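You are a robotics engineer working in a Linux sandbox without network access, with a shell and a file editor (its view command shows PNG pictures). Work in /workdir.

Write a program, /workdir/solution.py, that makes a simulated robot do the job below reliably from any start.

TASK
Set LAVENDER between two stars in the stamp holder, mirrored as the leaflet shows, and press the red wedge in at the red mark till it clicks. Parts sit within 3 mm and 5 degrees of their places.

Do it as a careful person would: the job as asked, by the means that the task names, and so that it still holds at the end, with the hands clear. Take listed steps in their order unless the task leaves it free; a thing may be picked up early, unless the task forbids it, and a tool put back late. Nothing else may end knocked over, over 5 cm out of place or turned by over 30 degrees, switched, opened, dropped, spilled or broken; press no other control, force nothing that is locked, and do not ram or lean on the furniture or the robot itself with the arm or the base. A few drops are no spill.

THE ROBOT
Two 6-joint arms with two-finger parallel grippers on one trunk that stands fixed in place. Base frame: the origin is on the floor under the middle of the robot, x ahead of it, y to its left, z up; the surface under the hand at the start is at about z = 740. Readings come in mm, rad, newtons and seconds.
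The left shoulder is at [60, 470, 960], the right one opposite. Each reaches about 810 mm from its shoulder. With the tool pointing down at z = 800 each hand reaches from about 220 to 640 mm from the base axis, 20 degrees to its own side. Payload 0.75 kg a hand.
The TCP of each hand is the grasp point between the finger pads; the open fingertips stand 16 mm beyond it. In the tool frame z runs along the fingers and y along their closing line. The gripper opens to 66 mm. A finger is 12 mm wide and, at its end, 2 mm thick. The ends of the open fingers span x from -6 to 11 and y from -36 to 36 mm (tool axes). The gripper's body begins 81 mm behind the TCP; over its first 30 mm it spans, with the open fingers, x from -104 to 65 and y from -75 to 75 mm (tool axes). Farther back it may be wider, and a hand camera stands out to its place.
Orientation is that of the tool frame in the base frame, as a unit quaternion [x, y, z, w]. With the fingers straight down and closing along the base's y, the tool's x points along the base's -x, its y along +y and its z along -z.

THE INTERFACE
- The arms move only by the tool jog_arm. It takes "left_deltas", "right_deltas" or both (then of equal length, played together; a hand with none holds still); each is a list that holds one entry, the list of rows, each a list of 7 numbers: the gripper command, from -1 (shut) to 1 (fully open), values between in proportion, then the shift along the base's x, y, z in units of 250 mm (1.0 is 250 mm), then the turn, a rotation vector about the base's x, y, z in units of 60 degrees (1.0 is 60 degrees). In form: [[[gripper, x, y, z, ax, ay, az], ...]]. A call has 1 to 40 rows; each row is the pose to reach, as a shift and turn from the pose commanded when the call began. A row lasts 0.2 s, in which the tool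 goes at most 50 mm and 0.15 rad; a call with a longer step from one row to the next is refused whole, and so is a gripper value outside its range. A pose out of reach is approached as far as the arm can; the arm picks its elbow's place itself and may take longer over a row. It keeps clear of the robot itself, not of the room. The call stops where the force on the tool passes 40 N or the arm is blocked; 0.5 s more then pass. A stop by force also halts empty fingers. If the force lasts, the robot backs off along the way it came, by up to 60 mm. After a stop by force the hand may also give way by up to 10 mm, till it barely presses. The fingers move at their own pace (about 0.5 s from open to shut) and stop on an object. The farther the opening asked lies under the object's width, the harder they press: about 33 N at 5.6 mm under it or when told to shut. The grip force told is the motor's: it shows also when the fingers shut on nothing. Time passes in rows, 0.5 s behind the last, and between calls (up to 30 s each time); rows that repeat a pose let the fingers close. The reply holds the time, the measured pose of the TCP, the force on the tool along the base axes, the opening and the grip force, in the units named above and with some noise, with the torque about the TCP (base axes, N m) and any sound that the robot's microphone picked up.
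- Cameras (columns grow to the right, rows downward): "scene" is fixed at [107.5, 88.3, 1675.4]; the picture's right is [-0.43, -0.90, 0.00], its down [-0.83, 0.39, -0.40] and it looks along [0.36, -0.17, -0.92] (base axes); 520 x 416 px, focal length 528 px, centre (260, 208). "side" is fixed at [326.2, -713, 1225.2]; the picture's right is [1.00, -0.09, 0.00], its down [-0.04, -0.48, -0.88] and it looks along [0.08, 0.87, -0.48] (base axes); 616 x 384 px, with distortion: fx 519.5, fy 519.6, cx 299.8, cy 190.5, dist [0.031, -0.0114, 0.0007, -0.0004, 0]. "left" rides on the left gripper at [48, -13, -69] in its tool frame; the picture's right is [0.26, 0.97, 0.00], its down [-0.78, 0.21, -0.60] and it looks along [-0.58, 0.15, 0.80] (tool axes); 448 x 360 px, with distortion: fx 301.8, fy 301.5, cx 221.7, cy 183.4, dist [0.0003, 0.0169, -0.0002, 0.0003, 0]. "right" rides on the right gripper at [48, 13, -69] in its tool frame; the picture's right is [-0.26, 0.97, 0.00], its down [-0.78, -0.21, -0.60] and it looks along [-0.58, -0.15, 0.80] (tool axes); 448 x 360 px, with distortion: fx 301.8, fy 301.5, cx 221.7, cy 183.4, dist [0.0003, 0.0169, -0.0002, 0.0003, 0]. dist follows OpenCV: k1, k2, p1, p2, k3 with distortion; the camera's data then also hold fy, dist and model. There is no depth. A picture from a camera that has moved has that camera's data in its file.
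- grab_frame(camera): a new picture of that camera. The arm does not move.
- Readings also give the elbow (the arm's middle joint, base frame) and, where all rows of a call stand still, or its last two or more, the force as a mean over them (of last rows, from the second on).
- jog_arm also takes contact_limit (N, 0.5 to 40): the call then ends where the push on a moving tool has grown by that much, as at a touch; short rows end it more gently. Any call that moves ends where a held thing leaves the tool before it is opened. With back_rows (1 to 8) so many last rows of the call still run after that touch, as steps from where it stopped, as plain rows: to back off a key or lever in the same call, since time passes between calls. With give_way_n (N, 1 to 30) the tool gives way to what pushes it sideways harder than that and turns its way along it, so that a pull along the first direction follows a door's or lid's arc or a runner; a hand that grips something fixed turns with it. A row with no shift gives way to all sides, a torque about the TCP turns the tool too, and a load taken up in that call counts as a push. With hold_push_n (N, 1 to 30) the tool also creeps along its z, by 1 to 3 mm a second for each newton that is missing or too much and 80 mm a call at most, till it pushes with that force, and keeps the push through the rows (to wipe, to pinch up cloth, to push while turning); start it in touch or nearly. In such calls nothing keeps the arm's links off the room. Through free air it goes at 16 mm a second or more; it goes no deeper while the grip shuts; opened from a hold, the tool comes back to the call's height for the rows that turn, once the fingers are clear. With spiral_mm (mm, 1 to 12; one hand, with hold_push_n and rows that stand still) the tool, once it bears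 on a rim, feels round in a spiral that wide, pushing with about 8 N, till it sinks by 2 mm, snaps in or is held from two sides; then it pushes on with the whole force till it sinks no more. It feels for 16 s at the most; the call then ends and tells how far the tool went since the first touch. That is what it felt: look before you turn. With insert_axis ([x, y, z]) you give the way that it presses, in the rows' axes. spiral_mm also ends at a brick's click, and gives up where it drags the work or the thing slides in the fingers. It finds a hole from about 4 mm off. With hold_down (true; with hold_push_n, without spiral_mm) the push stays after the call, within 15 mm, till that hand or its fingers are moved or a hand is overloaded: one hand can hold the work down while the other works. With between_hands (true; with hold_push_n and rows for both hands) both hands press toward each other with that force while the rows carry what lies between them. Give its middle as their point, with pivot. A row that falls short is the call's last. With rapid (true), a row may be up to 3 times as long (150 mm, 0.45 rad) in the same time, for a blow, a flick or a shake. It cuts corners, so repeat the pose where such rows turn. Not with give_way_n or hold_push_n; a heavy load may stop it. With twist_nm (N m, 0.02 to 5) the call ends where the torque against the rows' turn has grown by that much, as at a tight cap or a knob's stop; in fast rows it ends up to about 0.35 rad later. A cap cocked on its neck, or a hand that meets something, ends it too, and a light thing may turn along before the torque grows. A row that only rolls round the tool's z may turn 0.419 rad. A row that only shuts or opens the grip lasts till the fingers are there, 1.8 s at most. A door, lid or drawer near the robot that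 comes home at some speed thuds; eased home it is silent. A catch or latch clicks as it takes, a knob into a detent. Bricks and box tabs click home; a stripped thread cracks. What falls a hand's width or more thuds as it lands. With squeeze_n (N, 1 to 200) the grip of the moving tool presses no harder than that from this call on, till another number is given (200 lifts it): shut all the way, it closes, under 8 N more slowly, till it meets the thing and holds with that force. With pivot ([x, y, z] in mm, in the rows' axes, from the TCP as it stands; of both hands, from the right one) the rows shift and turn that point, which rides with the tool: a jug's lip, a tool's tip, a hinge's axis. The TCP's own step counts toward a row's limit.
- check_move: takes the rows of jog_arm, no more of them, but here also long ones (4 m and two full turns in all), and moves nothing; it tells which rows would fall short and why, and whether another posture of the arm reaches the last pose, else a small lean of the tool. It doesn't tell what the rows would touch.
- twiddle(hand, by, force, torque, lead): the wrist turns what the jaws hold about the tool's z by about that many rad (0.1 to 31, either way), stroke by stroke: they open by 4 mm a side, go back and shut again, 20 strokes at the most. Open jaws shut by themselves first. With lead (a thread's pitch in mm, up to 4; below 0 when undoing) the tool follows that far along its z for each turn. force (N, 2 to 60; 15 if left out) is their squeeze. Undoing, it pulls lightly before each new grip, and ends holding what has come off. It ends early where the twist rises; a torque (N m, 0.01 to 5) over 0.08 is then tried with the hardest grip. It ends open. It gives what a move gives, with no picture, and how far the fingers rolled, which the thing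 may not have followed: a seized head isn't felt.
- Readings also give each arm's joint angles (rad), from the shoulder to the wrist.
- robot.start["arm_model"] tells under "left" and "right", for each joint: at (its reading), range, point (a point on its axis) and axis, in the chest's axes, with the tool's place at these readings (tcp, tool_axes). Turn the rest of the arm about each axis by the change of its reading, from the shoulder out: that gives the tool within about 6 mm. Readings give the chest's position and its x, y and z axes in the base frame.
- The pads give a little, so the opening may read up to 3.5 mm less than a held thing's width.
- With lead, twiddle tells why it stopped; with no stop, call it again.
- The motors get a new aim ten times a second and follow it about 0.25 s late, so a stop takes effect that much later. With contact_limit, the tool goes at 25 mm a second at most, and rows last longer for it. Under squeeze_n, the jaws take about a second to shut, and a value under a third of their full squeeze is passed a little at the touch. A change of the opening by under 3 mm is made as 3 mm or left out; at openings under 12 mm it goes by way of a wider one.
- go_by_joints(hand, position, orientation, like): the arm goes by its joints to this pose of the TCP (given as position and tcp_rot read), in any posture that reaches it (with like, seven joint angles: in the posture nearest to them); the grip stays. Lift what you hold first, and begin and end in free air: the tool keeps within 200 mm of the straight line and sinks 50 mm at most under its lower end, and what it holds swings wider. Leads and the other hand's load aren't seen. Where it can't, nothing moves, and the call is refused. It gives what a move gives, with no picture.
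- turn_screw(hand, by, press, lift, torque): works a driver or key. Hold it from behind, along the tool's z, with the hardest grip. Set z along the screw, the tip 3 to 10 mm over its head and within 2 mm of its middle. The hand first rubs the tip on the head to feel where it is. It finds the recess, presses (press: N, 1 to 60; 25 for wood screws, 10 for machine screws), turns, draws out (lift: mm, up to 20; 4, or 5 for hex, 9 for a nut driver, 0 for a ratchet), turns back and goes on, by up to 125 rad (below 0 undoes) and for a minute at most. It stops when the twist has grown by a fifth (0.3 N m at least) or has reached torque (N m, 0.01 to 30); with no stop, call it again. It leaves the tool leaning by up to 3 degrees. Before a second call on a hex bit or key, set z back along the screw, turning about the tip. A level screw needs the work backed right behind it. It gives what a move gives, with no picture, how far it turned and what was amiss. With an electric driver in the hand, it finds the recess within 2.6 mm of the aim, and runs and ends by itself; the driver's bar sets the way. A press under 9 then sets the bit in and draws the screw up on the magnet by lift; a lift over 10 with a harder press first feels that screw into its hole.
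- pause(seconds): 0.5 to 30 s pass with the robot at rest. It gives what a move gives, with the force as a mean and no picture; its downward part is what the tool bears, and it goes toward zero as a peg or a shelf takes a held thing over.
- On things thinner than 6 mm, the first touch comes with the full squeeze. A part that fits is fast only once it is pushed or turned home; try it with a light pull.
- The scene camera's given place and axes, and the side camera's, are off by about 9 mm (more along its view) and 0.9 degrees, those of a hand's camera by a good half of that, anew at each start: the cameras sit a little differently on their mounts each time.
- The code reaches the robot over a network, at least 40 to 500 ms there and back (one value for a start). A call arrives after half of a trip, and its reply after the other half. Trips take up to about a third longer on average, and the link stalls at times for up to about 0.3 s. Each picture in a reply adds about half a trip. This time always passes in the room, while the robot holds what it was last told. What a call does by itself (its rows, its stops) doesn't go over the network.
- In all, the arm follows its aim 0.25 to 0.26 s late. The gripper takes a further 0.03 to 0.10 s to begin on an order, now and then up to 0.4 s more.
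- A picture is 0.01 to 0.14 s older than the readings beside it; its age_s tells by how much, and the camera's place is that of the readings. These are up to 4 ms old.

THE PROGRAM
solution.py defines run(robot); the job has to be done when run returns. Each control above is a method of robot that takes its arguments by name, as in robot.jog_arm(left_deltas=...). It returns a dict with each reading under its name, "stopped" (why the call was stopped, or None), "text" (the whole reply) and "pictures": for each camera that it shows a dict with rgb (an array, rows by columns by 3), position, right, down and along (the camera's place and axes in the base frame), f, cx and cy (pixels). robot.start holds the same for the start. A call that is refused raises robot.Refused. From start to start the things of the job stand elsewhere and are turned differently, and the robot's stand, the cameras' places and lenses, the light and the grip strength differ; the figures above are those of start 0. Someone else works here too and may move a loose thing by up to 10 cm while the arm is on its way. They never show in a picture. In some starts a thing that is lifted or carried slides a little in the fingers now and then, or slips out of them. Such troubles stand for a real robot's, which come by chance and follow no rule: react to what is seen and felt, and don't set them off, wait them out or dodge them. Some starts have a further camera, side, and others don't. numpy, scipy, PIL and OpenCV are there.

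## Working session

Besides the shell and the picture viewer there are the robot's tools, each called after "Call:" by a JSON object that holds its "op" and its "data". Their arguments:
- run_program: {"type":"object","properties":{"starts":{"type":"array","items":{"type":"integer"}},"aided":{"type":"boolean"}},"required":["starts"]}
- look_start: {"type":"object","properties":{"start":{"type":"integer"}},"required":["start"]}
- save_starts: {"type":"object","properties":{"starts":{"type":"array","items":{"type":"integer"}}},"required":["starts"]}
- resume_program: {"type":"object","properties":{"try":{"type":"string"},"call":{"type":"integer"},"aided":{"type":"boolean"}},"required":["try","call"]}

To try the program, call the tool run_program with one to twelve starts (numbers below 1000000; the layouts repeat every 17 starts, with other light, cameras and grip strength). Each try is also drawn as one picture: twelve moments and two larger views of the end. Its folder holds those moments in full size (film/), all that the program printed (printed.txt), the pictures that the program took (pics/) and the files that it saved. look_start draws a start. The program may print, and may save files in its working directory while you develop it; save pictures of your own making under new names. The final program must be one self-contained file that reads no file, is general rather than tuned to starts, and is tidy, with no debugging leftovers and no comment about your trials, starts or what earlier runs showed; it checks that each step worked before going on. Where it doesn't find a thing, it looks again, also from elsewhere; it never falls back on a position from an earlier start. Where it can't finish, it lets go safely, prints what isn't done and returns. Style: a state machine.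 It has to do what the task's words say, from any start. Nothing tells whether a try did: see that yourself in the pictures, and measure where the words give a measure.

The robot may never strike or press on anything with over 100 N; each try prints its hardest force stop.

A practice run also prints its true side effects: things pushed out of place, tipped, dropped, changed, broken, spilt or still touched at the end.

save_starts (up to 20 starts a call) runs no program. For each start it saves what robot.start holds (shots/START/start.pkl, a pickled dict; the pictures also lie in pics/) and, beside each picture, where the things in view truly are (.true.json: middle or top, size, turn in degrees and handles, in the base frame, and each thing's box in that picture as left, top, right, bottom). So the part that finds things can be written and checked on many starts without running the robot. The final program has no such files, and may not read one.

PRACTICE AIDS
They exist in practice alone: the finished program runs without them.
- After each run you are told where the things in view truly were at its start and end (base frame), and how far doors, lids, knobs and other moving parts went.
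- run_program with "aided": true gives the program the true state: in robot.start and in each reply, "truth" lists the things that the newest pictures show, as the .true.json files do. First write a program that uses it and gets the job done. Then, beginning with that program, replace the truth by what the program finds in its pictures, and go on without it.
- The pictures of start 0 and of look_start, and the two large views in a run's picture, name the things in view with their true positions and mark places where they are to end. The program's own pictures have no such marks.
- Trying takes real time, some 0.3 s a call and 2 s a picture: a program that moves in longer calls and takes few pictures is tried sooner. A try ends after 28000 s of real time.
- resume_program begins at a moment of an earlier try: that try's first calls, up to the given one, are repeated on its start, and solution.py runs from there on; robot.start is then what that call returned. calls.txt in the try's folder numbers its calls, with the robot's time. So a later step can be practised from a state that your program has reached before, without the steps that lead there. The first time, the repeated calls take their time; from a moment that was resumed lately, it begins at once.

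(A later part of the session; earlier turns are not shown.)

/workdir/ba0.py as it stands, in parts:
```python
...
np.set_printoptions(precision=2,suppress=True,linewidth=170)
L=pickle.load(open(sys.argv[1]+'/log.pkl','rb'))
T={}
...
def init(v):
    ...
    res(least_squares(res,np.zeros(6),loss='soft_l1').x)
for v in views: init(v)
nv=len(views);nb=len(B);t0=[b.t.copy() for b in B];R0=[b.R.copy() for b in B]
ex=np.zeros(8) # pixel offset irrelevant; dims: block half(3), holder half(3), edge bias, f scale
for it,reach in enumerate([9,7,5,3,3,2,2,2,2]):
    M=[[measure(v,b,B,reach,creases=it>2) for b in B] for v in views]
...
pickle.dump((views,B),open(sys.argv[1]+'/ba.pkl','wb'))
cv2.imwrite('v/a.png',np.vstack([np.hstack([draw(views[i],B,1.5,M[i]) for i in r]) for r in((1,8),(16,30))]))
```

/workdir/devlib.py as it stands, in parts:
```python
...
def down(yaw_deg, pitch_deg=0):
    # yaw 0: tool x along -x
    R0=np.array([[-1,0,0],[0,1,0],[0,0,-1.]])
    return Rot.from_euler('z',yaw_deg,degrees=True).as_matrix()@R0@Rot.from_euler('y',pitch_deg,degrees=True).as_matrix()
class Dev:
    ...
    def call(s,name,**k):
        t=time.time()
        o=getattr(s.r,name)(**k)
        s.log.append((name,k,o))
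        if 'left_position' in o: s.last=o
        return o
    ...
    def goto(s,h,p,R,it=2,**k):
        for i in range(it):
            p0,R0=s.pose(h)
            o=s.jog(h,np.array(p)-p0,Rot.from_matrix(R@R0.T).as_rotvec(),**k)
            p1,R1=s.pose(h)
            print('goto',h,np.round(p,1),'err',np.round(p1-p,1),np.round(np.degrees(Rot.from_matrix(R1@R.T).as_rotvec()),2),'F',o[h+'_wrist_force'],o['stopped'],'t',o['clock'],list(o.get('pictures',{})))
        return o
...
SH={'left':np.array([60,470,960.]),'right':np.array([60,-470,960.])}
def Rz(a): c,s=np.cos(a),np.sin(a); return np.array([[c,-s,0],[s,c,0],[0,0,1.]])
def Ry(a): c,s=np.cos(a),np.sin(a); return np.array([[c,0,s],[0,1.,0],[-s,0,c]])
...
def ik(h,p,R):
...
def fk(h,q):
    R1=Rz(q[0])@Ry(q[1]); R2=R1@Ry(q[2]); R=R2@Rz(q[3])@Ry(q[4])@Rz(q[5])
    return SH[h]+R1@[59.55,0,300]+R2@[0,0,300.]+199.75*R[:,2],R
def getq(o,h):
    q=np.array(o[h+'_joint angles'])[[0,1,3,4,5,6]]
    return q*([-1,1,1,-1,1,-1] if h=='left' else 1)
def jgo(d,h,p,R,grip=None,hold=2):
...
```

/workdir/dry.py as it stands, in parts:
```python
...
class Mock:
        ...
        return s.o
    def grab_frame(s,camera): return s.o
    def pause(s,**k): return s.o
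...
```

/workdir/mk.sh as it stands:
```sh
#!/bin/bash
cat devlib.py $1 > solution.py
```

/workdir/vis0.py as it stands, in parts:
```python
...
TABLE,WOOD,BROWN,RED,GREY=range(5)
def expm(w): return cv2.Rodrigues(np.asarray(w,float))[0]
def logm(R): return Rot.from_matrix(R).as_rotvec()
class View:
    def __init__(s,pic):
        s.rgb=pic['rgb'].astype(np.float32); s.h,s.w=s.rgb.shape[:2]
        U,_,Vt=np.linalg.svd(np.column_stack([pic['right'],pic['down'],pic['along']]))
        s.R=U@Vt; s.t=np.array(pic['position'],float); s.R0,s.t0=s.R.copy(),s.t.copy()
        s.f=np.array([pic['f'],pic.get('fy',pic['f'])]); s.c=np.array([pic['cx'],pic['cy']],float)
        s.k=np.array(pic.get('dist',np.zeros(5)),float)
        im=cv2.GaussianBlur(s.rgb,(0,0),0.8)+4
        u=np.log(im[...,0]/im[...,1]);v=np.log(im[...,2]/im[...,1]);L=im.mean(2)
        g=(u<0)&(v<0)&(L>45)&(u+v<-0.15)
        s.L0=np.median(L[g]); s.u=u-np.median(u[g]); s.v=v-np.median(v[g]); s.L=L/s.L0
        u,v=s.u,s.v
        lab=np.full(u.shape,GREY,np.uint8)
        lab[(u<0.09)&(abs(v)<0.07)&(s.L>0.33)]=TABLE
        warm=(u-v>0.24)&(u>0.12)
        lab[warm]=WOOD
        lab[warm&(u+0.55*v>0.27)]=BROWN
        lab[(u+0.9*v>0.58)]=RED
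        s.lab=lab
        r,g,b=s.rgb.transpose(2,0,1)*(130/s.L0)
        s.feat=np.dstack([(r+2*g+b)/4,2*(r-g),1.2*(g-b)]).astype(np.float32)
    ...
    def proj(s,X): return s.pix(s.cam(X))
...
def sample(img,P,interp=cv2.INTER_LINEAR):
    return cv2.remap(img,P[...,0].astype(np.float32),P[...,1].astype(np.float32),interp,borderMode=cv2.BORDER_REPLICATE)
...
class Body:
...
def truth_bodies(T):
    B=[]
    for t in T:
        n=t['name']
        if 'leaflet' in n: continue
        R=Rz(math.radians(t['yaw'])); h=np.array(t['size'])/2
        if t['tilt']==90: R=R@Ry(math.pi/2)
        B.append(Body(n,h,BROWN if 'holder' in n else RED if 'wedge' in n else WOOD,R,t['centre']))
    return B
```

```bash
cd /workdir; cat > g1.py <<'E'
from vis0 import *
import glob
run=sorted(glob.glob('runs/*_start10'))[-1]
L=pickle.load(open(run+'/log.pkl','rb'))
V=[]
for n,k,o in L:
    if 'left_position' in o: last=o
    if n=='grab_frame': V.append((o['pictures'][k['camera']],last))
out=[]
for pic,o in V[8:12]:
    v=View(pic);p=np.array(o['right_position']);R=Rot.from_quat(o['right_tcp_rot']).as_matrix()
    c=(v.t-p)@R; ax=0 if abs(c[1])>abs(c[0]) else 1
    a,z=np.meshgrid(np.arange(-130,130,.5),np.arange(-170,30,.5));X=np.zeros(a.shape+(3,));X[...,ax]=a;X[...,2]=z
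    im=sample(pic['rgb'],v.proj(X@R.T+p))[...,::-1].copy(); im=(255*(im/255.)**0.6).astype(np.uint8)
    for g in range(-120,130,20): cv2.line(im,(2*(g+130),0),(2*(g+130),400),(0,0,255) if g==0 else (255,200,0),1); cv2.putText(im,str(g),(2*(g+130),10),0,.35,(0,255,255))
    for g in range(-160,30,20): cv2.line(im,(0,2*(g+170)),(520,2*(g+170)),(0,0,255) if g==0 else (255,200,0),1); cv2.putText(im,str(g),(0,2*(g+170)),0,.35,(0,255,255))
    print('xy'[ax],c.round()); out.append(im)
cv2.imwrite('v/a.png',np.vstack([np.hstack(out[:2]),np.hstack(out[2:])]))
cv2.imwrite('v/b.png',np.vstack([np.hstack([p['rgb'][...,::-1] for p,o in V[i:i+4]]) for i in (12,16)]))
E
python3 g1.py
```

```text
x [-59. 276. -41.]
x [ -59.  268. -107.]
y [-267.  -55.  -56.]
y [-271.  -52. -103.]
```

View /workdir/v/a.png

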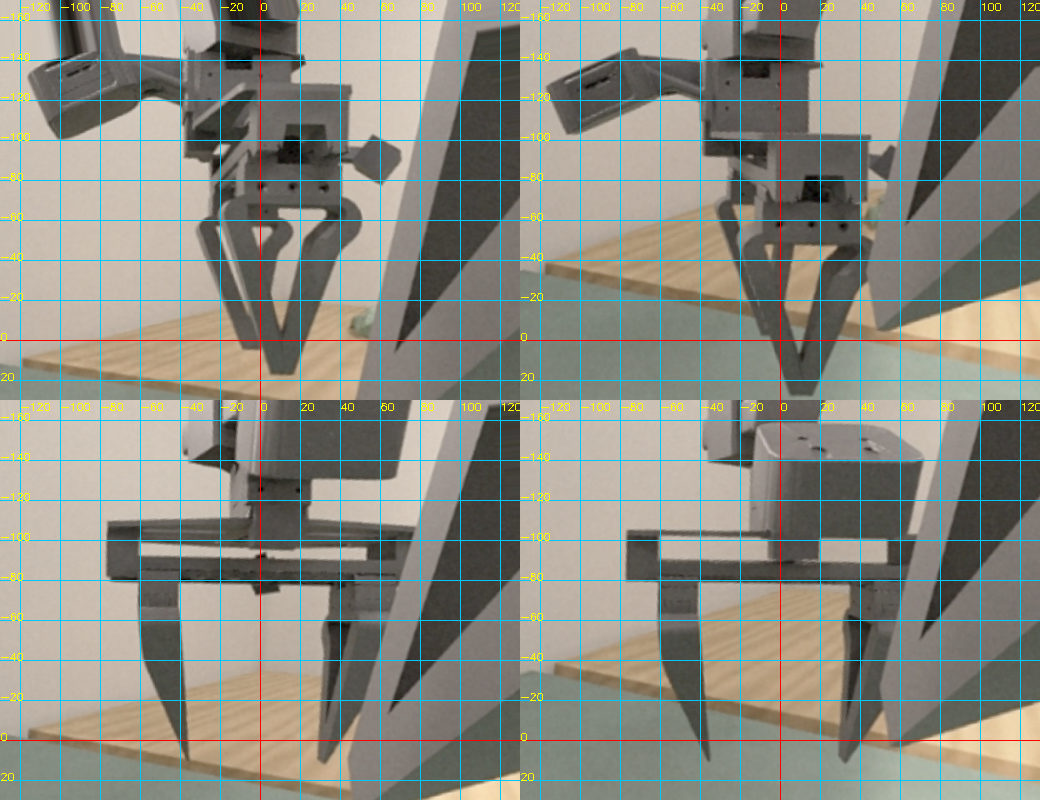

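View /workdir/v/b.png

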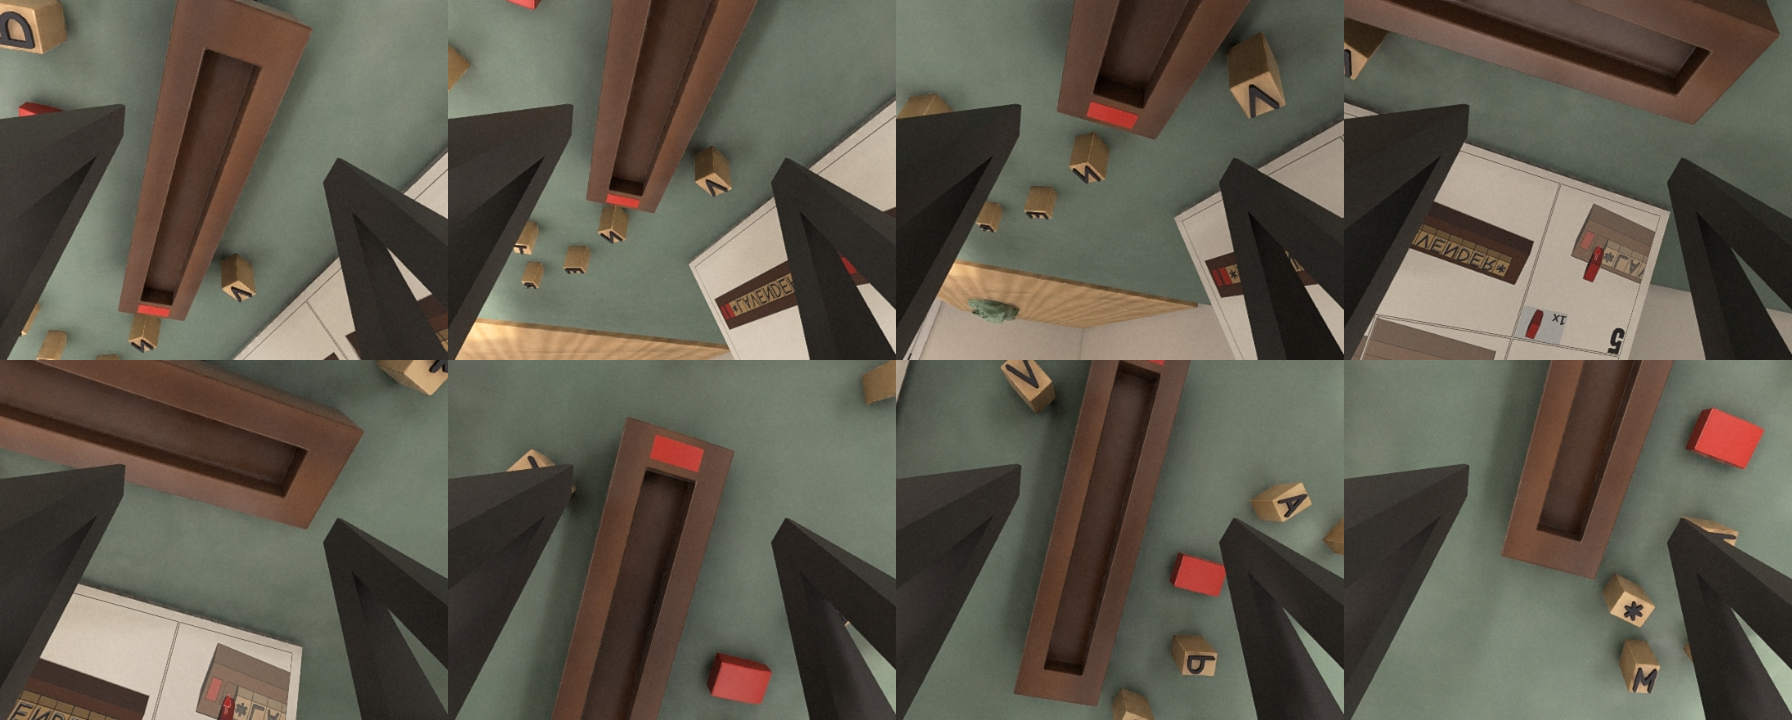

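```bash
cd /workdir; python3 - <<'E'
s=open('vis0.py').read()
s=s.replace("        B.append(Body(n,h,","        c=np.array(t['centre'])\n        if 'block' in n: h[2]=13;c[2]-=1\n        B.append(Body(n,h,").replace("R,t['centre']))","R,c))")
s=s.replace("lab[(u+0.9*v>0.58)]=RED","lab[(u+1.2*v>0.62)]=RED").replace("warm&(u+0.55*v>0.27)","warm&(u+0.7*v>0.23)")
open('vis0.py','w').write(s)
s=open('ba0.py').read()
s=s.replace("for v in views: init(v)","if '008' in sys.argv[1]: views=views[:2]+views[12:]\nfor v in views: init(v)").replace("((1,8),(16,30))","((2,4),(7,8))")
s=s.replace("[9,7,5,3,3,2,2,2,2]","[14,12,9,7,5,3,3,2,2,2,2]").replace("it>2","it>4").replace("it<3","it<5").replace("it<4","it<6")
open('ba0.py','w').write(s)
E
python3 ba0.py runs/008_start10; python3 - <<'E'
from vis0 import *
views,B=pickle.load(open('runs/008_start10/ba.pkl','rb'))
H=[b for b in B if 'holder' in b.name][0]
out=[]
for i in (2,7,8):
    v=views[i]
    x,y=np.meshgrid(np.arange(-112,112,1/7),np.arange(30,-30,-1/7))
    X=np.dstack([x,y,np.full(x.shape,17.)])@H.R.T+H.t
    im=sample(v.rgb,v.proj(X),cv2.INTER_CUBIC)[...,::-1]; im=(255*np.clip(im/170.,0,1)**0.7).astype(np.uint8)
    for g in (-105,-87,87,105,92,100): cv2.line(im,(7*(g+112),0),(7*(g+112),420),(255,200,0),1)
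    for g in (-25,-12,12,25): cv2.line(im,(0,7*(30-g)),(2000,7*(30-g)),(255,200,0),1)
    out.append(im); print(((v.t-H.t)@H.R).round())
cv2.imwrite('v/b.png',np.vstack(out))
E
```

```text
med res 0.1528400351797034 ex [-0.04 -0.07 -0.07 -0.04  0.01 -0.27 -0.28  0.  ]
[-114.  -15.  139.]
[ 72.  15. 153.]
[ 12.  14. 183.]
```

View /workdir/v/b.png

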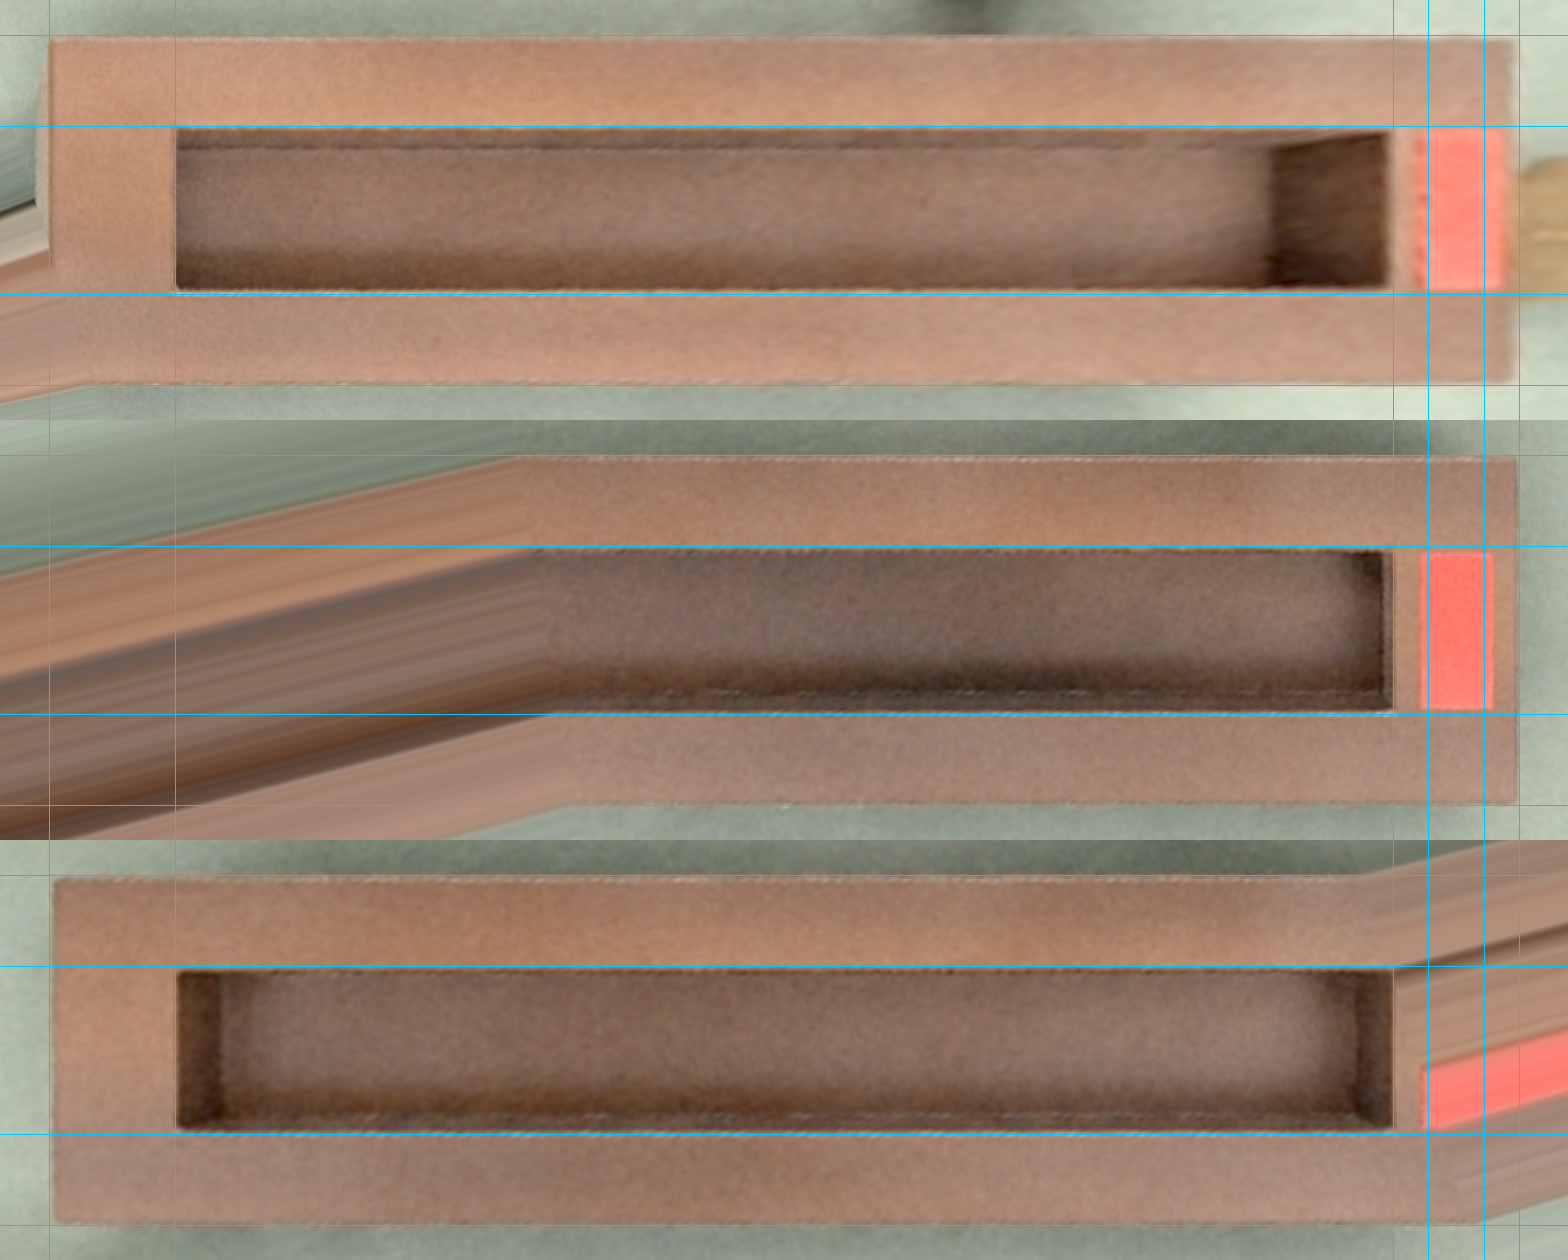

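```bash
cd /workdir
cat > fr.py <<'E'
from vis0 import *
import sys
np.set_printoptions(precision=2,suppress=True,linewidth=190)
import km_chain as K
for run in sys.argv[1:]:
  L=pickle.load(open(run+'/log.pkl','rb'))
  for h in ('right','left'):
    o=L[0][2];p=np.array(o[h+'_position']);R=Rot.from_quat(o[h+'_tcp_rot']).as_matrix();qp=getq(o,h);D=[]
    for n,k,o in L[1:]:
        if n=='jog_arm' and h+'_deltas' in k:
            r=np.array(k[h+'_deltas'][0][-1]);p=p+r[1:4]*250;R=expm(r[4:]*math.pi/3)@R
            qc,_=ik(h,p,R);q=getq(o,h)
            if qc is None: continue
            A,P,pp,Rt=K.chain(h,q);J=np.c_[np.cross(A,pp-P)/1000,A]
            D.append(np.r_[np.degrees(qc-q),np.degrees(q-qp),J@np.r_[o[h+'_wrist_force'],o[h+'_ft_torque']],K.tau(h,q)]);qp=q
    D=np.array(D)
    if len(D)<20: continue
    print(run,h)
    for j in range(6):
        s=''
        for sg in(1,-1):
            m=D[:,6+j]*sg>(1 if len(D)>30 and '004' not in run else 0.1)
            if m.any(): s+=f' dir{sg:+d} n{m.sum()} lag {D[m,j].mean():.2f}+-{D[m,j].std():.2f} tq {D[m,12+j].mean():.2f}+-{D[m,12+j].std():.2f}'
        X=np.c_[D[:,j],D[:,18+j],np.ones(len(D))];c=np.linalg.lstsq(X,D[:,12+j],rcond=None)[0]
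        print(' ',j,s,'| tq~lag,g,1',c,'res %.2f'%(X@c-D[:,12+j]).std())
E
cat > km_chain.py <<'E'
from vis0 import *
def chain(h,q):
    R0=Rz(q[0]);R1=R0@Ry(q[1]);R2=R1@Ry(q[2]);R3=R2@Rz(q[3]);R4=R3@Ry(q[4]);R5=R4@Rz(q[5])
    s=SH[h];e=s+R1@[59.55,0,300];w=e+R2@[0,0,300.];p=w+199.75*R5[:,2]
    return np.array([R0[:,2],R0[:,1],R0[:,1],R2[:,2],R3[:,1],R5[:,2]]),np.array([s,s,e,w,w,w]),p,R5
def tau(h,q):
    A,P,p,Rt=chain(h,q)
    ms=[(0.8,(P[1]+P[2])/2),(1.0,(P[2]+P[3])/2),(0.9,P[3]+Rt[:,2]*90)]
    return np.array([sum(m*np.cross(x-P[j],[0,0,-9.81])@A[j] for m,x in ms[k:])/1000 for j,k in enumerate([0,0,1,2,2,2])])
E
python3 fr.py runs/004_start0 runs/005_start0 runs/005_start5
```

```text
runs/004_start0 right
  0  dir+1 n6 lag 0.23+-0.09 tq -0.20+-0.33 dir-1 n3 lag -0.26+-0.03 tq 0.24+-0.19 | tq~lag,g,1 [-0.58  0.   -0.02] res 0.23
  1  dir+1 n10 lag 0.96+-0.10 tq -0.58+-0.44 dir-1 n8 lag -0.32+-0.26 tq 1.03+-0.63 | tq~lag,g,1 [-0.6  -4.19 36.93] res 0.70
  2  dir+1 n12 lag -1.02+-0.28 tq -1.28+-1.04 dir-1 n11 lag -1.73+-0.19 tq 1.15+-0.58 | tq~lag,g,1 [ -2.85   4.95 -22.27] res 0.64
  3  dir+1 n4 lag -0.14+-0.09 tq -0.06+-0.08 dir-1 n5 lag 0.03+-0.09 tq -0.00+-0.13 | tq~lag,g,1 [   14.8  -1263.78     1.64] res 0.11
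  4  dir+1 n19 lag 0.75+-0.22 tq 0.05+-0.51 dir-1 n17 lag 0.69+-0.07 tq -0.30+-0.87 | tq~lag,g,1 [ 0.76 23.43 -0.64] res 0.77
  5  dir+1 n6 lag 0.34+-0.14 tq -0.06+-0.04 dir-1 n5 lag -0.32+-0.23 tq 0.09+-0.02 | tq~lag,g,1 [-0.18  0.    0.02] res 0.03
runs/005_start0 right
  0  dir+1 n8 lag 0.28+-0.27 tq -0.22+-0.56 dir-1 n10 lag 0.09+-0.20 tq 0.21+-0.28 | tq~lag,g,1 [-0.33  0.    0.09] res 0.36
  1  dir+1 n10 lag 0.03+-0.89 tq 0.40+-0.94 dir-1 n11 lag -0.74+-0.86 tq 0.32+-0.61 | tq~lag,g,1 [-0.22  0.09 -0.46] res 0.60
  2  dir+1 n13 lag 0.42+-0.97 tq -1.27+-0.66 dir-1 n9 lag 0.16+-1.55 tq 2.36+-0.38 | tq~lag,g,1 [-0.28  1.82 -6.85] res 1.50
  3  dir+1 n11 lag -0.30+-0.73 tq 0.03+-0.08 dir-1 n5 lag -1.31+-1.35 tq 0.02+-0.05 | tq~lag,g,1 [ 0.02 -0.09  0.05] res 0.09
  4  dir+1 n9 lag -1.24+-1.40 tq 0.85+-0.98 dir-1 n13 lag -1.05+-1.26 tq -0.32+-1.07 | tq~lag,g,1 [-0.1  -0.91  0.08] res 1.02
  5  dir+1 n15 lag 0.88+-0.86 tq -0.06+-0.05 dir-1 n6 lag 0.43+-0.98 tq 0.08+-0.01 | tq~lag,g,1 [-0.    0.   -0.01] res 0.07
runs/005_start0 left
  0  dir+1 n8 lag -0.07+-0.49 tq -0.02+-0.29 dir-1 n11 lag -0.19+-0.33 tq -0.01+-0.29 | tq~lag,g,1 [-0.29  0.   -0.1 ] res 0.26
  1  dir+1 n8 lag -0.18+-1.16 tq 0.53+-0.91 dir-1 n12 lag -0.35+-0.91 tq 0.18+-0.67 | tq~lag,g,1 [-0.39  0.1  -0.62] res 0.59
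  2  dir+1 n13 lag 0.35+-1.00 tq -1.50+-0.36 dir-1 n9 lag 0.67+-1.74 tq 2.36+-0.52 | tq~lag,g,1 [ -0.03   3.15 -12.03] res 1.46
  3  dir+1 n10 lag 0.40+-1.08 tq -0.07+-0.20 dir-1 n8 lag 0.24+-1.28 tq 0.01+-0.19 | tq~lag,g,1 [ 0.01  0.17 -0.02] res 0.15
  4  dir+1 n10 lag -1.51+-1.84 tq 1.18+-1.03 dir-1 n12 lag -1.14+-1.33 tq -0.74+-0.57 | tq~lag,g,1 [-0.2  -1.9  -0.02] res 0.96
  5  dir+1 n15 lag -0.18+-1.06 tq -0.06+-0.03 dir-1 n6 lag -0.86+-1.36 tq 0.05+-0.04 | tq~lag,g,1 [-0.02  0.   -0.04] res 0.05
runs/005_start5 right
  0  dir+1 n8 lag 0.53+-0.29 tq 0.02+-0.33 dir-1 n11 lag 0.09+-0.34 tq 0.07+-0.30 | tq~lag,g,1 [-0.27  0.    0.06] res 0.30
  1  dir+1 n10 lag -0.00+-0.55 tq 0.41+-0.73 dir-1 n12 lag -0.72+-0.55 tq 0.48+-0.62 | tq~lag,g,1 [-0.15  0.1  -0.49] res 0.52
  2  dir+1 n13 lag 0.16+-0.62 tq -1.35+-0.39 dir-1 n9 lag 0.11+-1.58 tq 1.89+-0.98 | tq~lag,g,1 [ -0.47   3.05 -12.14] res 1.29
  3  dir+1 n9 lag -0.41+-1.08 tq -0.06+-0.15 dir-1 n10 lag -0.82+-0.81 tq -0.04+-0.15 | tq~lag,g,1 [-0.01 -0.13 -0.03] res 0.15
  4  dir+1 n8 lag -1.26+-1.26 tq 0.05+-1.18 dir-1 n15 lag -0.85+-0.93 tq -0.16+-1.22 | tq~lag,g,1 [-0.28  2.13 -0.61] res 1.01
  5  dir+1 n16 lag 0.96+-0.86 tq -0.05+-0.04 dir-1 n5 lag 0.57+-0.52 tq 0.07+-0.01 | tq~lag,g,1 [-0.03  0.    0.02] res 0.07
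runs/005_start5 left
  0  dir+1 n7 lag -0.06+-0.27 tq -0.21+-0.20 dir-1 n12 lag -0.13+-0.52 tq 0.09+-0.29 | tq~lag,g,1 [-0.09  0.   -0.05] res 0.25
  1  dir+1 n9 lag 0.32+-0.62 tq 0.05+-0.61 dir-1 n11 lag -0.72+-0.70 tq 0.21+-0.71 | tq~lag,g,1 [-0.29  0.02 -0.01] res 0.56
  2  dir+1 n11 lag 0.79+-0.68 tq -1.23+-0.60 dir-1 n11 lag -0.07+-1.05 tq 1.69+-0.32 | tq~lag,g,1 [-0.45 -0.18  0.71] res 1.27
  3  dir+1 n8 lag 0.95+-1.29 tq -0.12+-0.13 dir-1 n9 lag 0.23+-1.68 tq 0.03+-0.14 | tq~lag,g,1 [-0.01  0.42 -0.01] res 0.11
  4  dir+1 n8 lag -0.80+-1.14 tq 0.21+-1.32 dir-1 n12 lag -1.34+-1.15 tq -0.43+-0.83 | tq~lag,g,1 [-0.06 -1.16  0.  ] res 0.89
  5  dir+1 n15 lag -0.05+-1.24 tq -0.05+-0.02 dir-1 n6 lag -1.11+-1.67 tq 0.04+-0.02 | tq~lag,g,1 [-0.01  0.   -0.02] res 0.04
```

```bash
cd /workdir; cat > fr2.py <<'E'
from vis0 import *
import sys
np.set_printoptions(precision=2,suppress=True,linewidth=190,formatter={'float':lambda x:'%5.2f'%x})
import km_chain as K
L=pickle.load(open(sys.argv[1]+'/log.pkl','rb'));h=sys.argv[2]
o=L[0][2];p=np.array(o[h+'_position']);R=Rot.from_quat(o[h+'_tcp_rot']).as_matrix();qp=getq(o,h)
for n,k,o in L[1:]:
    if n=='jog_arm' and h+'_deltas' in k:
        r=np.array(k[h+'_deltas'][0][-1]);p=p+r[1:4]*250;R=expm(r[4:]*math.pi/3)@R
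        qc,_=ik(h,p,R);q=getq(o,h);A,P,pp,Rt=K.chain(h,q)
        print('lag',np.degrees(qc-q),'mv',''.join('+' if x>.1 else '-' if x<-.1 else '0' for x in np.degrees(q-qp)),'dp',p-pp,'dR',np.degrees(logm(R@Rt.T)));qp=q
E
python3 fr2.py runs/005_start0 right | sed -n '1,6p;15,34p'
```

```text
lag [ 0.12 -0.07  1.31 -0.71 -1.04  0.28] mv --++-- dp [-1.78 -2.22 -6.55] dR [-0.72  0.12 -0.06]
lag [-0.10 -0.29  1.07  0.92 -3.45 -1.55] mv ++---- dp [ 2.14  5.40 -0.33] dR [ 2.12 -1.48  1.27]
lag [-0.04 -0.27  0.71 -0.49 -2.81  0.97] mv -+-+++ dp [ 5.63  2.22 -1.09] dR [ 1.15 -2.12 -0.70]
lag [ 0.15 -2.16  3.67 -0.45 -4.05  0.32] mv ++-+++ dp [ 1.68  2.26  2.23] dR [ 1.83 -1.81 -0.13]
lag [ 0.20 -1.68  1.66  0.26 -2.49 -0.02] mv --++-+ dp [ 2.07  0.66  5.74] dR [-0.07 -2.17 -1.07]
lag [ 0.86 -1.05  0.82 -0.25 -2.40  0.73] mv +-++-+ dp [ 1.74  1.59  2.68] dR [-0.83 -1.85 -0.77]
lag [-0.40 -2.56  2.62  1.04 -3.08 -0.20] mv --++-+ dp [ 1.12  1.18 10.10] dR [ 2.95 -1.22 -0.35]
lag [ 0.58 -0.78 -0.09 -1.00 -0.14  0.73] mv +-++-- dp [-0.48  2.87  7.28] dR [ 0.31 -1.22  0.27]
lag [ 0.23 -0.90  0.22 -1.40 -0.47  1.36] mv --+--0 dp [ 2.28  0.06  7.11] dR [ 0.27 -1.45 -0.45]
lag [ 0.21 -0.86  0.01 -0.97 -0.18  1.19] mv --+--+ dp [ 1.77  0.69  7.64] dR [ 0.30 -1.15 -0.49]
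lag [ 0.44 -0.74 -0.26 -1.43  0.07  0.95] mv +-++00 dp [ 1.49  1.73  7.84] dR [-0.01 -1.39  0.17]
lag [ 0.67  0.69 -0.46 -1.42  0.15  0.90] mv 0++-+- dp [-0.79  2.10 -3.52] dR [-0.98 -0.51  0.52]
lag [ 0.58 -0.93 -0.79 -1.43 -0.02  1.12] mv +-0-+- dp [ 3.29  5.42 12.40] dR [ 0.62 -1.92  0.16]
lag [ 0.33 -0.76 -1.14 -1.21  0.11  0.99] mv +----+ dp [ 4.21  4.23 13.60] dR [ 0.81 -1.80 -0.16]
lag [ 0.06  0.90 -0.85 -1.12  0.16  0.76] mv 0+0+00 dp [ 3.97  0.72 -3.05] dR [-0.68 -0.45 -0.20]
lag [ 0.48  1.05 -0.94 -1.58  0.26  1.58] mv -+++0- dp [ 2.23  2.06 -3.90] dR [-0.99 -0.53 -0.24]
lag [ 0.76  0.76 -1.34 -1.45 -0.01  1.59] mv ++--++ dp [ 2.57  6.86  0.87] dR [-0.16 -1.07 -0.11]
lag [ 0.47  0.47 -1.06 -1.10 -0.17  0.89] mv ++---+ dp [ 2.80  5.21  2.43] dR [ 0.09 -1.05  0.05]
lag [ 0.21 -0.12  0.11 -1.29 -0.31  0.96] mv 0+++0- dp [ 1.47 -0.55  0.78] dR [-0.36 -0.88 -0.13]
lag [ 0.07 -0.62  0.07 -0.96 -0.41  1.17] mv -0++0- dp [ 2.65 -0.01  5.24] dR [ 0.28 -1.03 -0.64]
lag [-0.05 -0.77 -0.02 -1.15 -0.46  1.16] mv 0-+--+ dp [ 4.35 -0.32  7.21] dR [ 0.43 -1.39 -0.64]
lag [ 0.16 -0.74 -0.14 -1.48 -0.27  1.10] mv --0--0 dp [ 3.72  0.49  7.85] dR [ 0.20 -1.58 -0.20]
lag [ 0.43 -0.61 -0.37 -1.11 -0.06  1.30] mv 0-0++0 dp [ 1.52  2.94  7.49] dR [ 0.34 -1.20 -0.32]
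lag [ 0.68 -0.52 -0.54 -1.11 -0.27  1.23] mv 000++0 dp [ 1.41  5.32  7.42] dR [ 0.46 -1.49 -0.03]
lag [ 0.69 -0.33 -0.70 -1.23 -0.35  1.48] mv +00--0 dp [ 1.79  6.13  7.24] dR [ 0.56 -1.47 -0.18]
lag [ 0.71 -0.14 -0.82 -1.51 -0.20  1.77] mv 000+-0 dp [ 1.64  5.96  6.46] dR [ 0.39 -1.33 -0.27]
```

```bash
cd /workdir; cat > e5.py <<'E'
def run(robot):
    d=Dev(robot); rng=np.random.default_rng(1); rec=[]
    jgo(d,'left',[250,600,1000],down(0))
    h='right'
    for P,R in (([400,-200,880],down(30,0)),([520,-90,880],down(90,-30))):
        o=d.call('go_by_joints',hand=h,position=P,orientation=[float(x) for x in Rot.from_matrix(R).as_quat()])
        q0,_=ik(h,P,R);qc=q0.copy();rec.append((qc.copy(),o,0,0))
        for i in range(70):
            mag=rng.choice([0.4,0.8,1.5,2.5]); n=int(rng.choice([1,2,4])); hold=int(rng.choice([0,2,5]))
            qn=qc+np.radians(rng.normal(size=6)*mag*[.6,1,1,1,1,1])-0.3*(qc-q0)
            if i%5==4: qn=qc.copy()
            p0,R0=fk(h,qc);rows=[]
            n=max(n,int(np.linalg.norm(fk(h,qn)[0]-p0)/25)+1,int(abs(qn-qc).sum()/0.14)+1)
            for k in range(n+hold):
                p,R1=fk(h,qc+(qn-qc)*min(1,(k+1)/n)); rows.append([1.]+[float(x) for x in list((p-p0)/250)+list(Rot.from_matrix(R1@R0.T).as_rotvec()/(math.pi/3))])
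            o=d.call('jog_arm',right_deltas=[rows]);qc=qn;rec.append((qc.copy(),o,n,hold))
    pickle.dump(rec,open('rec.pkl','wb'))
E
./mk.sh e5.py
```

```text
(no output)
```

Call:
{"op": "run_program", "data": {"starts": [0,23]}}

```text
start 0: the program ran to its end; ended at 246 s after 143 calls; force stops 0; side effects: none; picture: runs/009_start0/film.png
truly, at the start (base frame, mm): stamp holder middle [530.0, 2.0, 757.0], turned -80.0 degrees; star block middle [438.0, -52.0, 754.0], turned 51.0 degrees; letter r block middle [620.0, -69.0, 754.0], turned 168.0 degrees; letter e block middle [473.0, -149.0, 754.0], turned 131.0 degrees; letter d block middle [305.0, 257.0, 754.0], turned 131.0 degrees; letter n block middle [359.0, -213.0, 754.0], turned 34.0 degrees; letter e block middle [407.0, 17.0, 754.0], turned 56.0 degrees; letter v block middle [349.0, 52.0, 754.0], turned -79.0 degrees; letter a block middle [522.0, 242.0, 754.0], turned 146.0 degrees; letter l block middle [355.0, -149.0, 754.0], turned 16.0 degrees; star block middle [433.0, 274.0, 754.0], turned 109.0 degrees; locking wedge middle [340.0, -51.0, 746.0], turned 31.0 degrees; letter t block middle [450.0, -195.0, 754.0], turned 2.0 degrees; letter p block middle [445.0, 100.0, 754.0], turned -81.0 degrees; letter m block middle [450.0, 195.0, 754.0], turned -173.0 degrees
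truly, at the end (base frame, mm): stamp holder middle [530.0, 2.0, 757.0], turned -80.0 degrees; star block middle [438.0, -52.0, 754.0], turned 51.0 degrees; letter r block middle [620.0, -69.0, 754.0], turned 168.0 degrees; letter e block middle [473.0, -149.0, 754.0], turned 131.0 degrees; letter d block middle [305.0, 257.0, 754.0], turned 131.0 degrees; letter n block middle [359.0, -213.0, 754.0], turned 34.0 degrees; letter e block middle [407.0, 17.0, 754.0], turned 56.0 degrees; letter v block middle [349.0, 52.0, 754.0], turned -79.0 degrees; letter a block middle [522.0, 242.0, 754.0], turned 146.0 degrees; letter l block middle [355.0, -149.0, 754.0], turned 16.0 degrees; star block middle [433.0, 274.0, 754.0], turned 109.0 degrees; locking wedge middle [340.0, -51.0, 746.0], turned 31.0 degrees; letter t block middle [450.0, -195.0, 754.0], turned 2.0 degrees; letter p block middle [445.0, 100.0, 754.0], turned -81.0 degrees; stamp leaflet middle [764.0, 6.0, 873.0], turned -86.0 degrees; letter m block middle [450.0, 195.0, 754.0], turned -173.0 degrees

start 23: the program ran to its end; ended at 253 s after 143 calls; force stops 0; side effects: none; picture: runs/009_start23/film.png
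truly, at the start (base frame, mm): stamp holder middle [521.0, 127.0, 757.0], turned -87.0 degrees; star block middle [438.0, 235.0, 754.0], turned 102.0 degrees; letter r block middle [584.0, 19.0, 754.0], turned 6.0 degrees; letter e block middle [602.0, 63.0, 754.0], turned 120.0 degrees; letter d block middle [438.0, 376.0, 754.0], turned 132.0 degrees; letter n block middle [398.0, 104.0, 754.0], turned 75.0 degrees; letter e block middle [581.0, 233.0, 754.0], turned 91.0 degrees; letter v block middle [367.0, 144.0, 754.0], turned 137.0 degrees; letter a block middle [349.0, 309.0, 754.0], turned 74.0 degrees; letter l block middle [598.0, -38.0, 754.0], turned -16.0 degrees; star block middle [587.0, 323.0, 754.0], turned -168.0 degrees; locking wedge middle [456.0, 29.0, 746.0], turned 118.0 degrees; letter p block middle [445.0, 200.0, 754.0], turned -81.0 degrees; letter m block middle [450.0, 295.0, 754.0], turned -173.0 degrees; letter t block middle [450.0, -95.0, 754.0], turned 2.0 degrees; stamp leaflet middle [775.0, 206.0, 873.0], turned -96.0 degrees
truly, at the end (base frame, mm): stamp holder middle [521.0, 127.0, 757.0], turned -87.0 degrees; star block middle [438.0, 235.0, 754.0], turned 102.0 degrees; letter r block middle [584.0, 19.0, 754.0], turned 6.0 degrees; letter e block middle [602.0, 63.0, 754.0], turned 120.0 degrees; letter d block middle [438.0, 376.0, 754.0], turned 132.0 degrees; letter n block middle [398.0, 104.0, 754.0], turned 75.0 degrees; letter e block middle [581.0, 233.0, 754.0], turned 91.0 degrees; letter v block middle [367.0, 144.0, 754.0], turned 137.0 degrees; letter a block middle [349.0, 309.0, 754.0], turned 74.0 degrees; letter l block middle [598.0, -38.0, 754.0], turned -16.0 degrees; star block middle [587.0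, 323.0, 754.0], turned -168.0 degrees; locking wedge middle [456.0, 29.0, 746.0], turned 118.0 degrees; letter t block middle [450.0, -95.0, 754.0], turned 2.0 degrees; letter p block middle [445.0, 200.0, 754.0], turned -81.0 degrees; stamp leaflet middle [775.0, 206.0, 873.0], turned -96.0 degrees; letter m block middle [450.0, 295.0, 754.0], turned -173.0 degrees
```

```bash
cd /workdir; cat > fr3.py <<'E'
from vis0 import *
import sys,glob
rows=[]
for run in sorted(glob.glob('runs/009*')):
  rec=pickle.load(open(run+'/rec.pkl','rb'))
  for part in (rec[:71],rec[71:]):
    qc=np.degrees([r[0] for r in part]);q=np.degrees([getq(r[1],'right') for r in part]);hold=np.array([r[3] for r in part])[1:]
    lag=(qc-q)[1:];mv=np.diff(q,axis=0)
    T=[]
    for j in range(6):
        im=np.full((240,280,3),255,np.uint8)
        for g in range(-3,4): cv2.line(im,(0,120-g*50),(280,120-g*50),(200,200,200) if g else (0,0,0));cv2.line(im,(140+g*40,0),(140+g*40,240),(200,200,200) if g else (0,0,0))
        for m,l,hh in zip(mv[:,j],lag[:,j],hold): cv2.circle(im,(int(140+np.clip(m,-3.4,3.4)*40),int(120-l*50)),2,{0:(0,0,255),2:(0,150,0),5:(255,0,0)}[hh],-1)
        cv2.rectangle(im,(0,0),(279,239),(0,0,0));T.append(im)
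    rows.append(np.hstack(T))
  print([l for l in rec[0][1]['text'].split('\n') if not l.startswith(('left_','right_','chest'))])
cv2.imwrite('v/a.png',np.vstack(rows))
E
python3 fr3.py
```

```text
['clock: 6.4']
['clock: 5.5']
```

View /workdir/v/a.png

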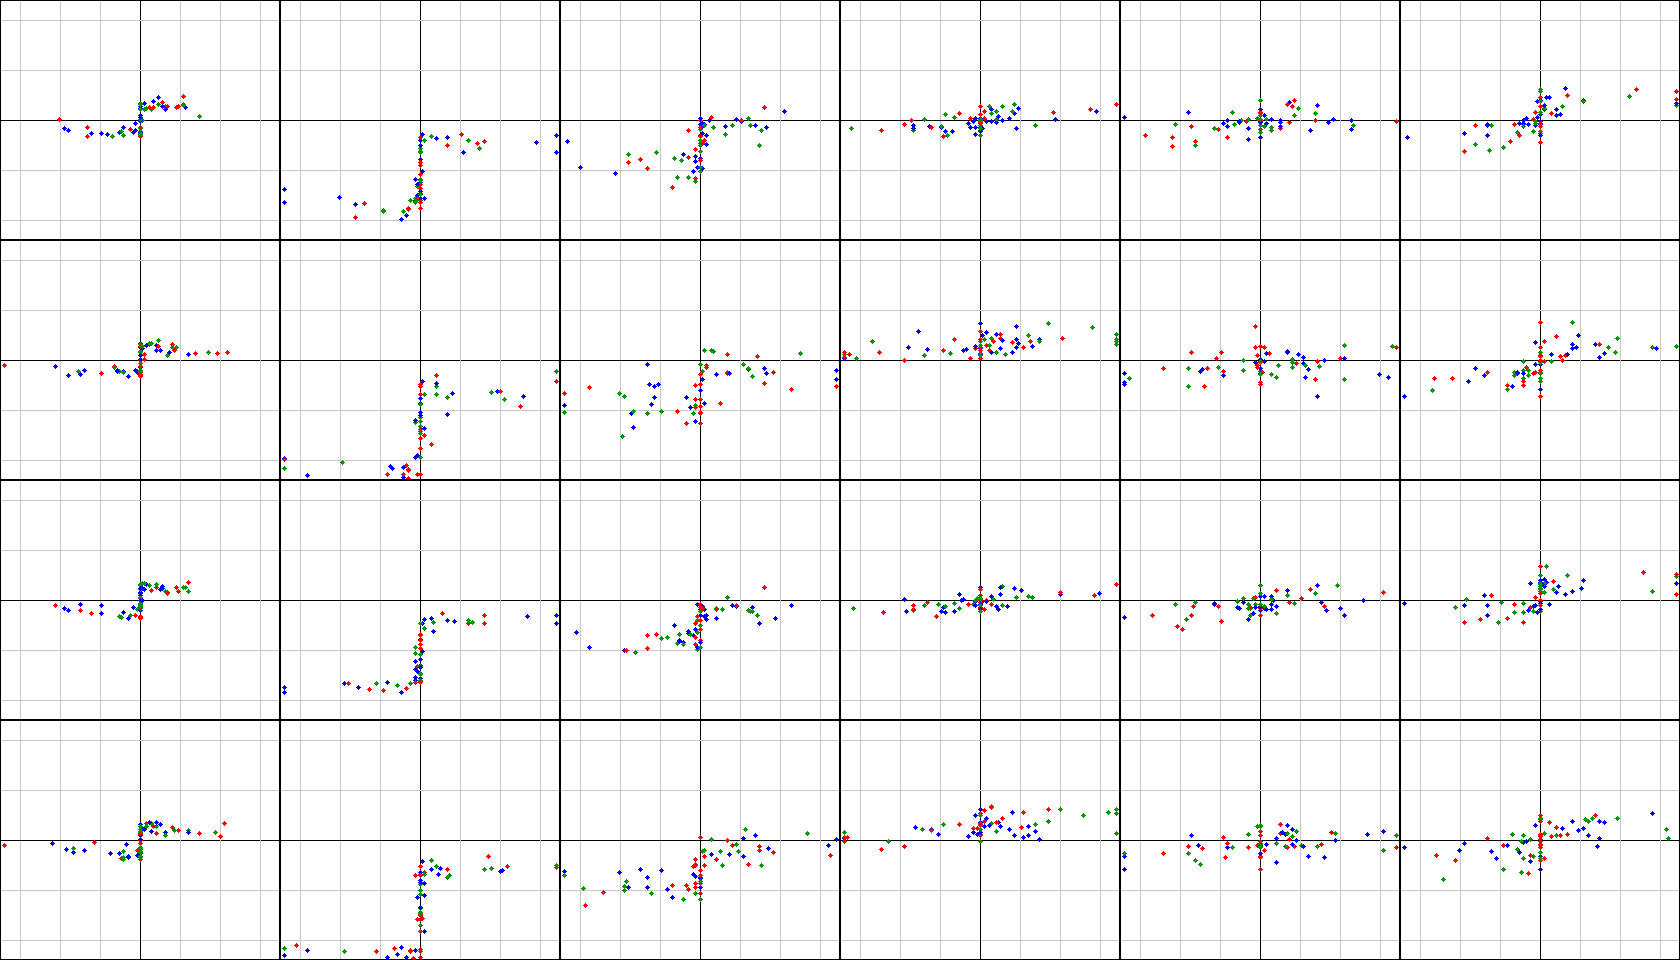

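```bash
cd /workdir; cat > fr4.py <<'E'
from vis0 import *
import sys,glob
import km_chain as K
np.set_printoptions(precision=2,suppress=True,linewidth=190)
for run in sorted(glob.glob('runs/009*')):
  rec=pickle.load(open(run+'/rec.pkl','rb'))
  for part in (rec[:71],rec[71:]):
    qc=np.degrees([r[0] for r in part]);qr=np.degrees([getq(r[1],'right') for r in part])
    P=np.array([r[1]['right_position'] for r in part])
    d=np.array([fk('right',np.radians(a))[0] for a in qr])-P
    q=qr
    lag=(qc-q)[1:];mv=np.diff(q,axis=0)
    hi=np.array([np.median(lag[mv[:,j]>.15,j]) for j in range(6)]);lo=np.array([np.median(lag[mv[:,j]<-.15,j]) for j in range(6)])
    pred=np.clip(q[:-1],qc[1:]-hi,qc[1:]-lo);e=q[1:]-pred
    A,Pj,p,Rt=K.chain('right',np.radians(q.mean(0)));J=np.cross(A,p-Pj)*math.pi/180
    print('hi',hi,'lo',lo,'tau',K.tau('right',np.radians(q.mean(0))));print('  sd e',e.std(0),'cart',(e@J).std(0),'indep',np.sqrt((e.var(0)[:,None]*J**2).sum(0)),'fk-read',d.mean(0),d.std(0))
    same=np.where(abs(np.diff(qc,axis=0)).max(1)==0)[0]; print('  zero-cmd move rms',np.diff(P,axis=0)[same].std(0),abs(np.diff(P,axis=0)[same]).max(0))
    c=np.corrcoef(e.T);print('  corr12 %.2f 24 %.2f 35 %.2f 03 %.2f'%(c[1,2],c[2,4],c[3,5],c[0,3]))
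print(qr[:12,2]-qr[0,2])
E
python3 fr4.py
```

```text
hi [ 0.26 -0.43 -0.12  0.13 -0.02  0.38] lo [-0.25 -1.78 -0.81 -0.13 -0.09 -0.13] tau [ 0.    7.51  3.65  0.   -0.   -0.  ]
  sd e [0.07 0.1  0.17 0.11 0.18 0.16] cart [0.68 0.62 0.86] indep [1.01 0.88 1.08] fk-read [-0.02 -0.07 -0.08] [0.26 0.22 0.3 ]
  zero-cmd move rms [0.33 0.16 0.23] [0.9 0.3 0.5]
  corr12 -0.37 24 -0.63 35 -0.37 03 -0.32
hi [ 0.22 -0.66 -0.24  0.37 -0.06  0.24] lo [-0.23 -2.17 -0.91  0.15 -0.21 -0.3 ] tau [ 0.    9.83  4.2  -0.31  0.16 -0.  ]
  sd e [0.06 0.13 0.25 0.14 0.22 0.17] cart [0.77 0.6  1.36] indep [1.26 0.87 2.05] fk-read [ 0.   -0.17 -0.13] [0.31 0.32 0.43]
  zero-cmd move rms [0.28 0.16 0.48] [0.8 0.4 1.2]
  corr12 -0.52 24 -0.64 35 -0.52 03 -0.34
hi [ 0.25 -0.42 -0.19  0.07 -0.02  0.3 ] lo [-0.23 -1.75 -0.77 -0.12 -0.15 -0.15] tau [ 0.    7.51  3.65  0.   -0.   -0.  ]
  sd e [0.06 0.07 0.13 0.11 0.15 0.14] cart [0.52 0.56 0.62] indep [0.82 0.74 0.77] fk-read [-0.08 -0.1   0.05] [0.28 0.31 0.39]
  zero-cmd move rms [0.34 0.16 0.24] [1.1 0.4 0.5]
  corr12 -0.35 24 -0.58 35 -0.28 03 -0.42
hi [ 0.2  -0.58 -0.2   0.34 -0.01  0.23] lo [-0.24 -2.23 -0.92  0.09 -0.17 -0.22] tau [ 0.    9.83  4.2  -0.31  0.16  0.  ]
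  sd e [0.08 0.07 0.17 0.15 0.18 0.19] cart [0.64 0.71 0.93] indep [1.03 0.86 1.3 ] fk-read [ 0.01 -0.04 -0.11] [0.31 0.34 0.5 ]
  zero-cmd move rms [0.19 0.1  0.43] [0.3 0.2 1.5]
  corr12 -0.39 24 -0.55 35 -0.61 03 -0.38
[ 0.   -2.41 -3.72 -2.92 -3.21 -3.32 -3.32 -2.18 -0.8  -2.58 -2.58 -1.38]
```

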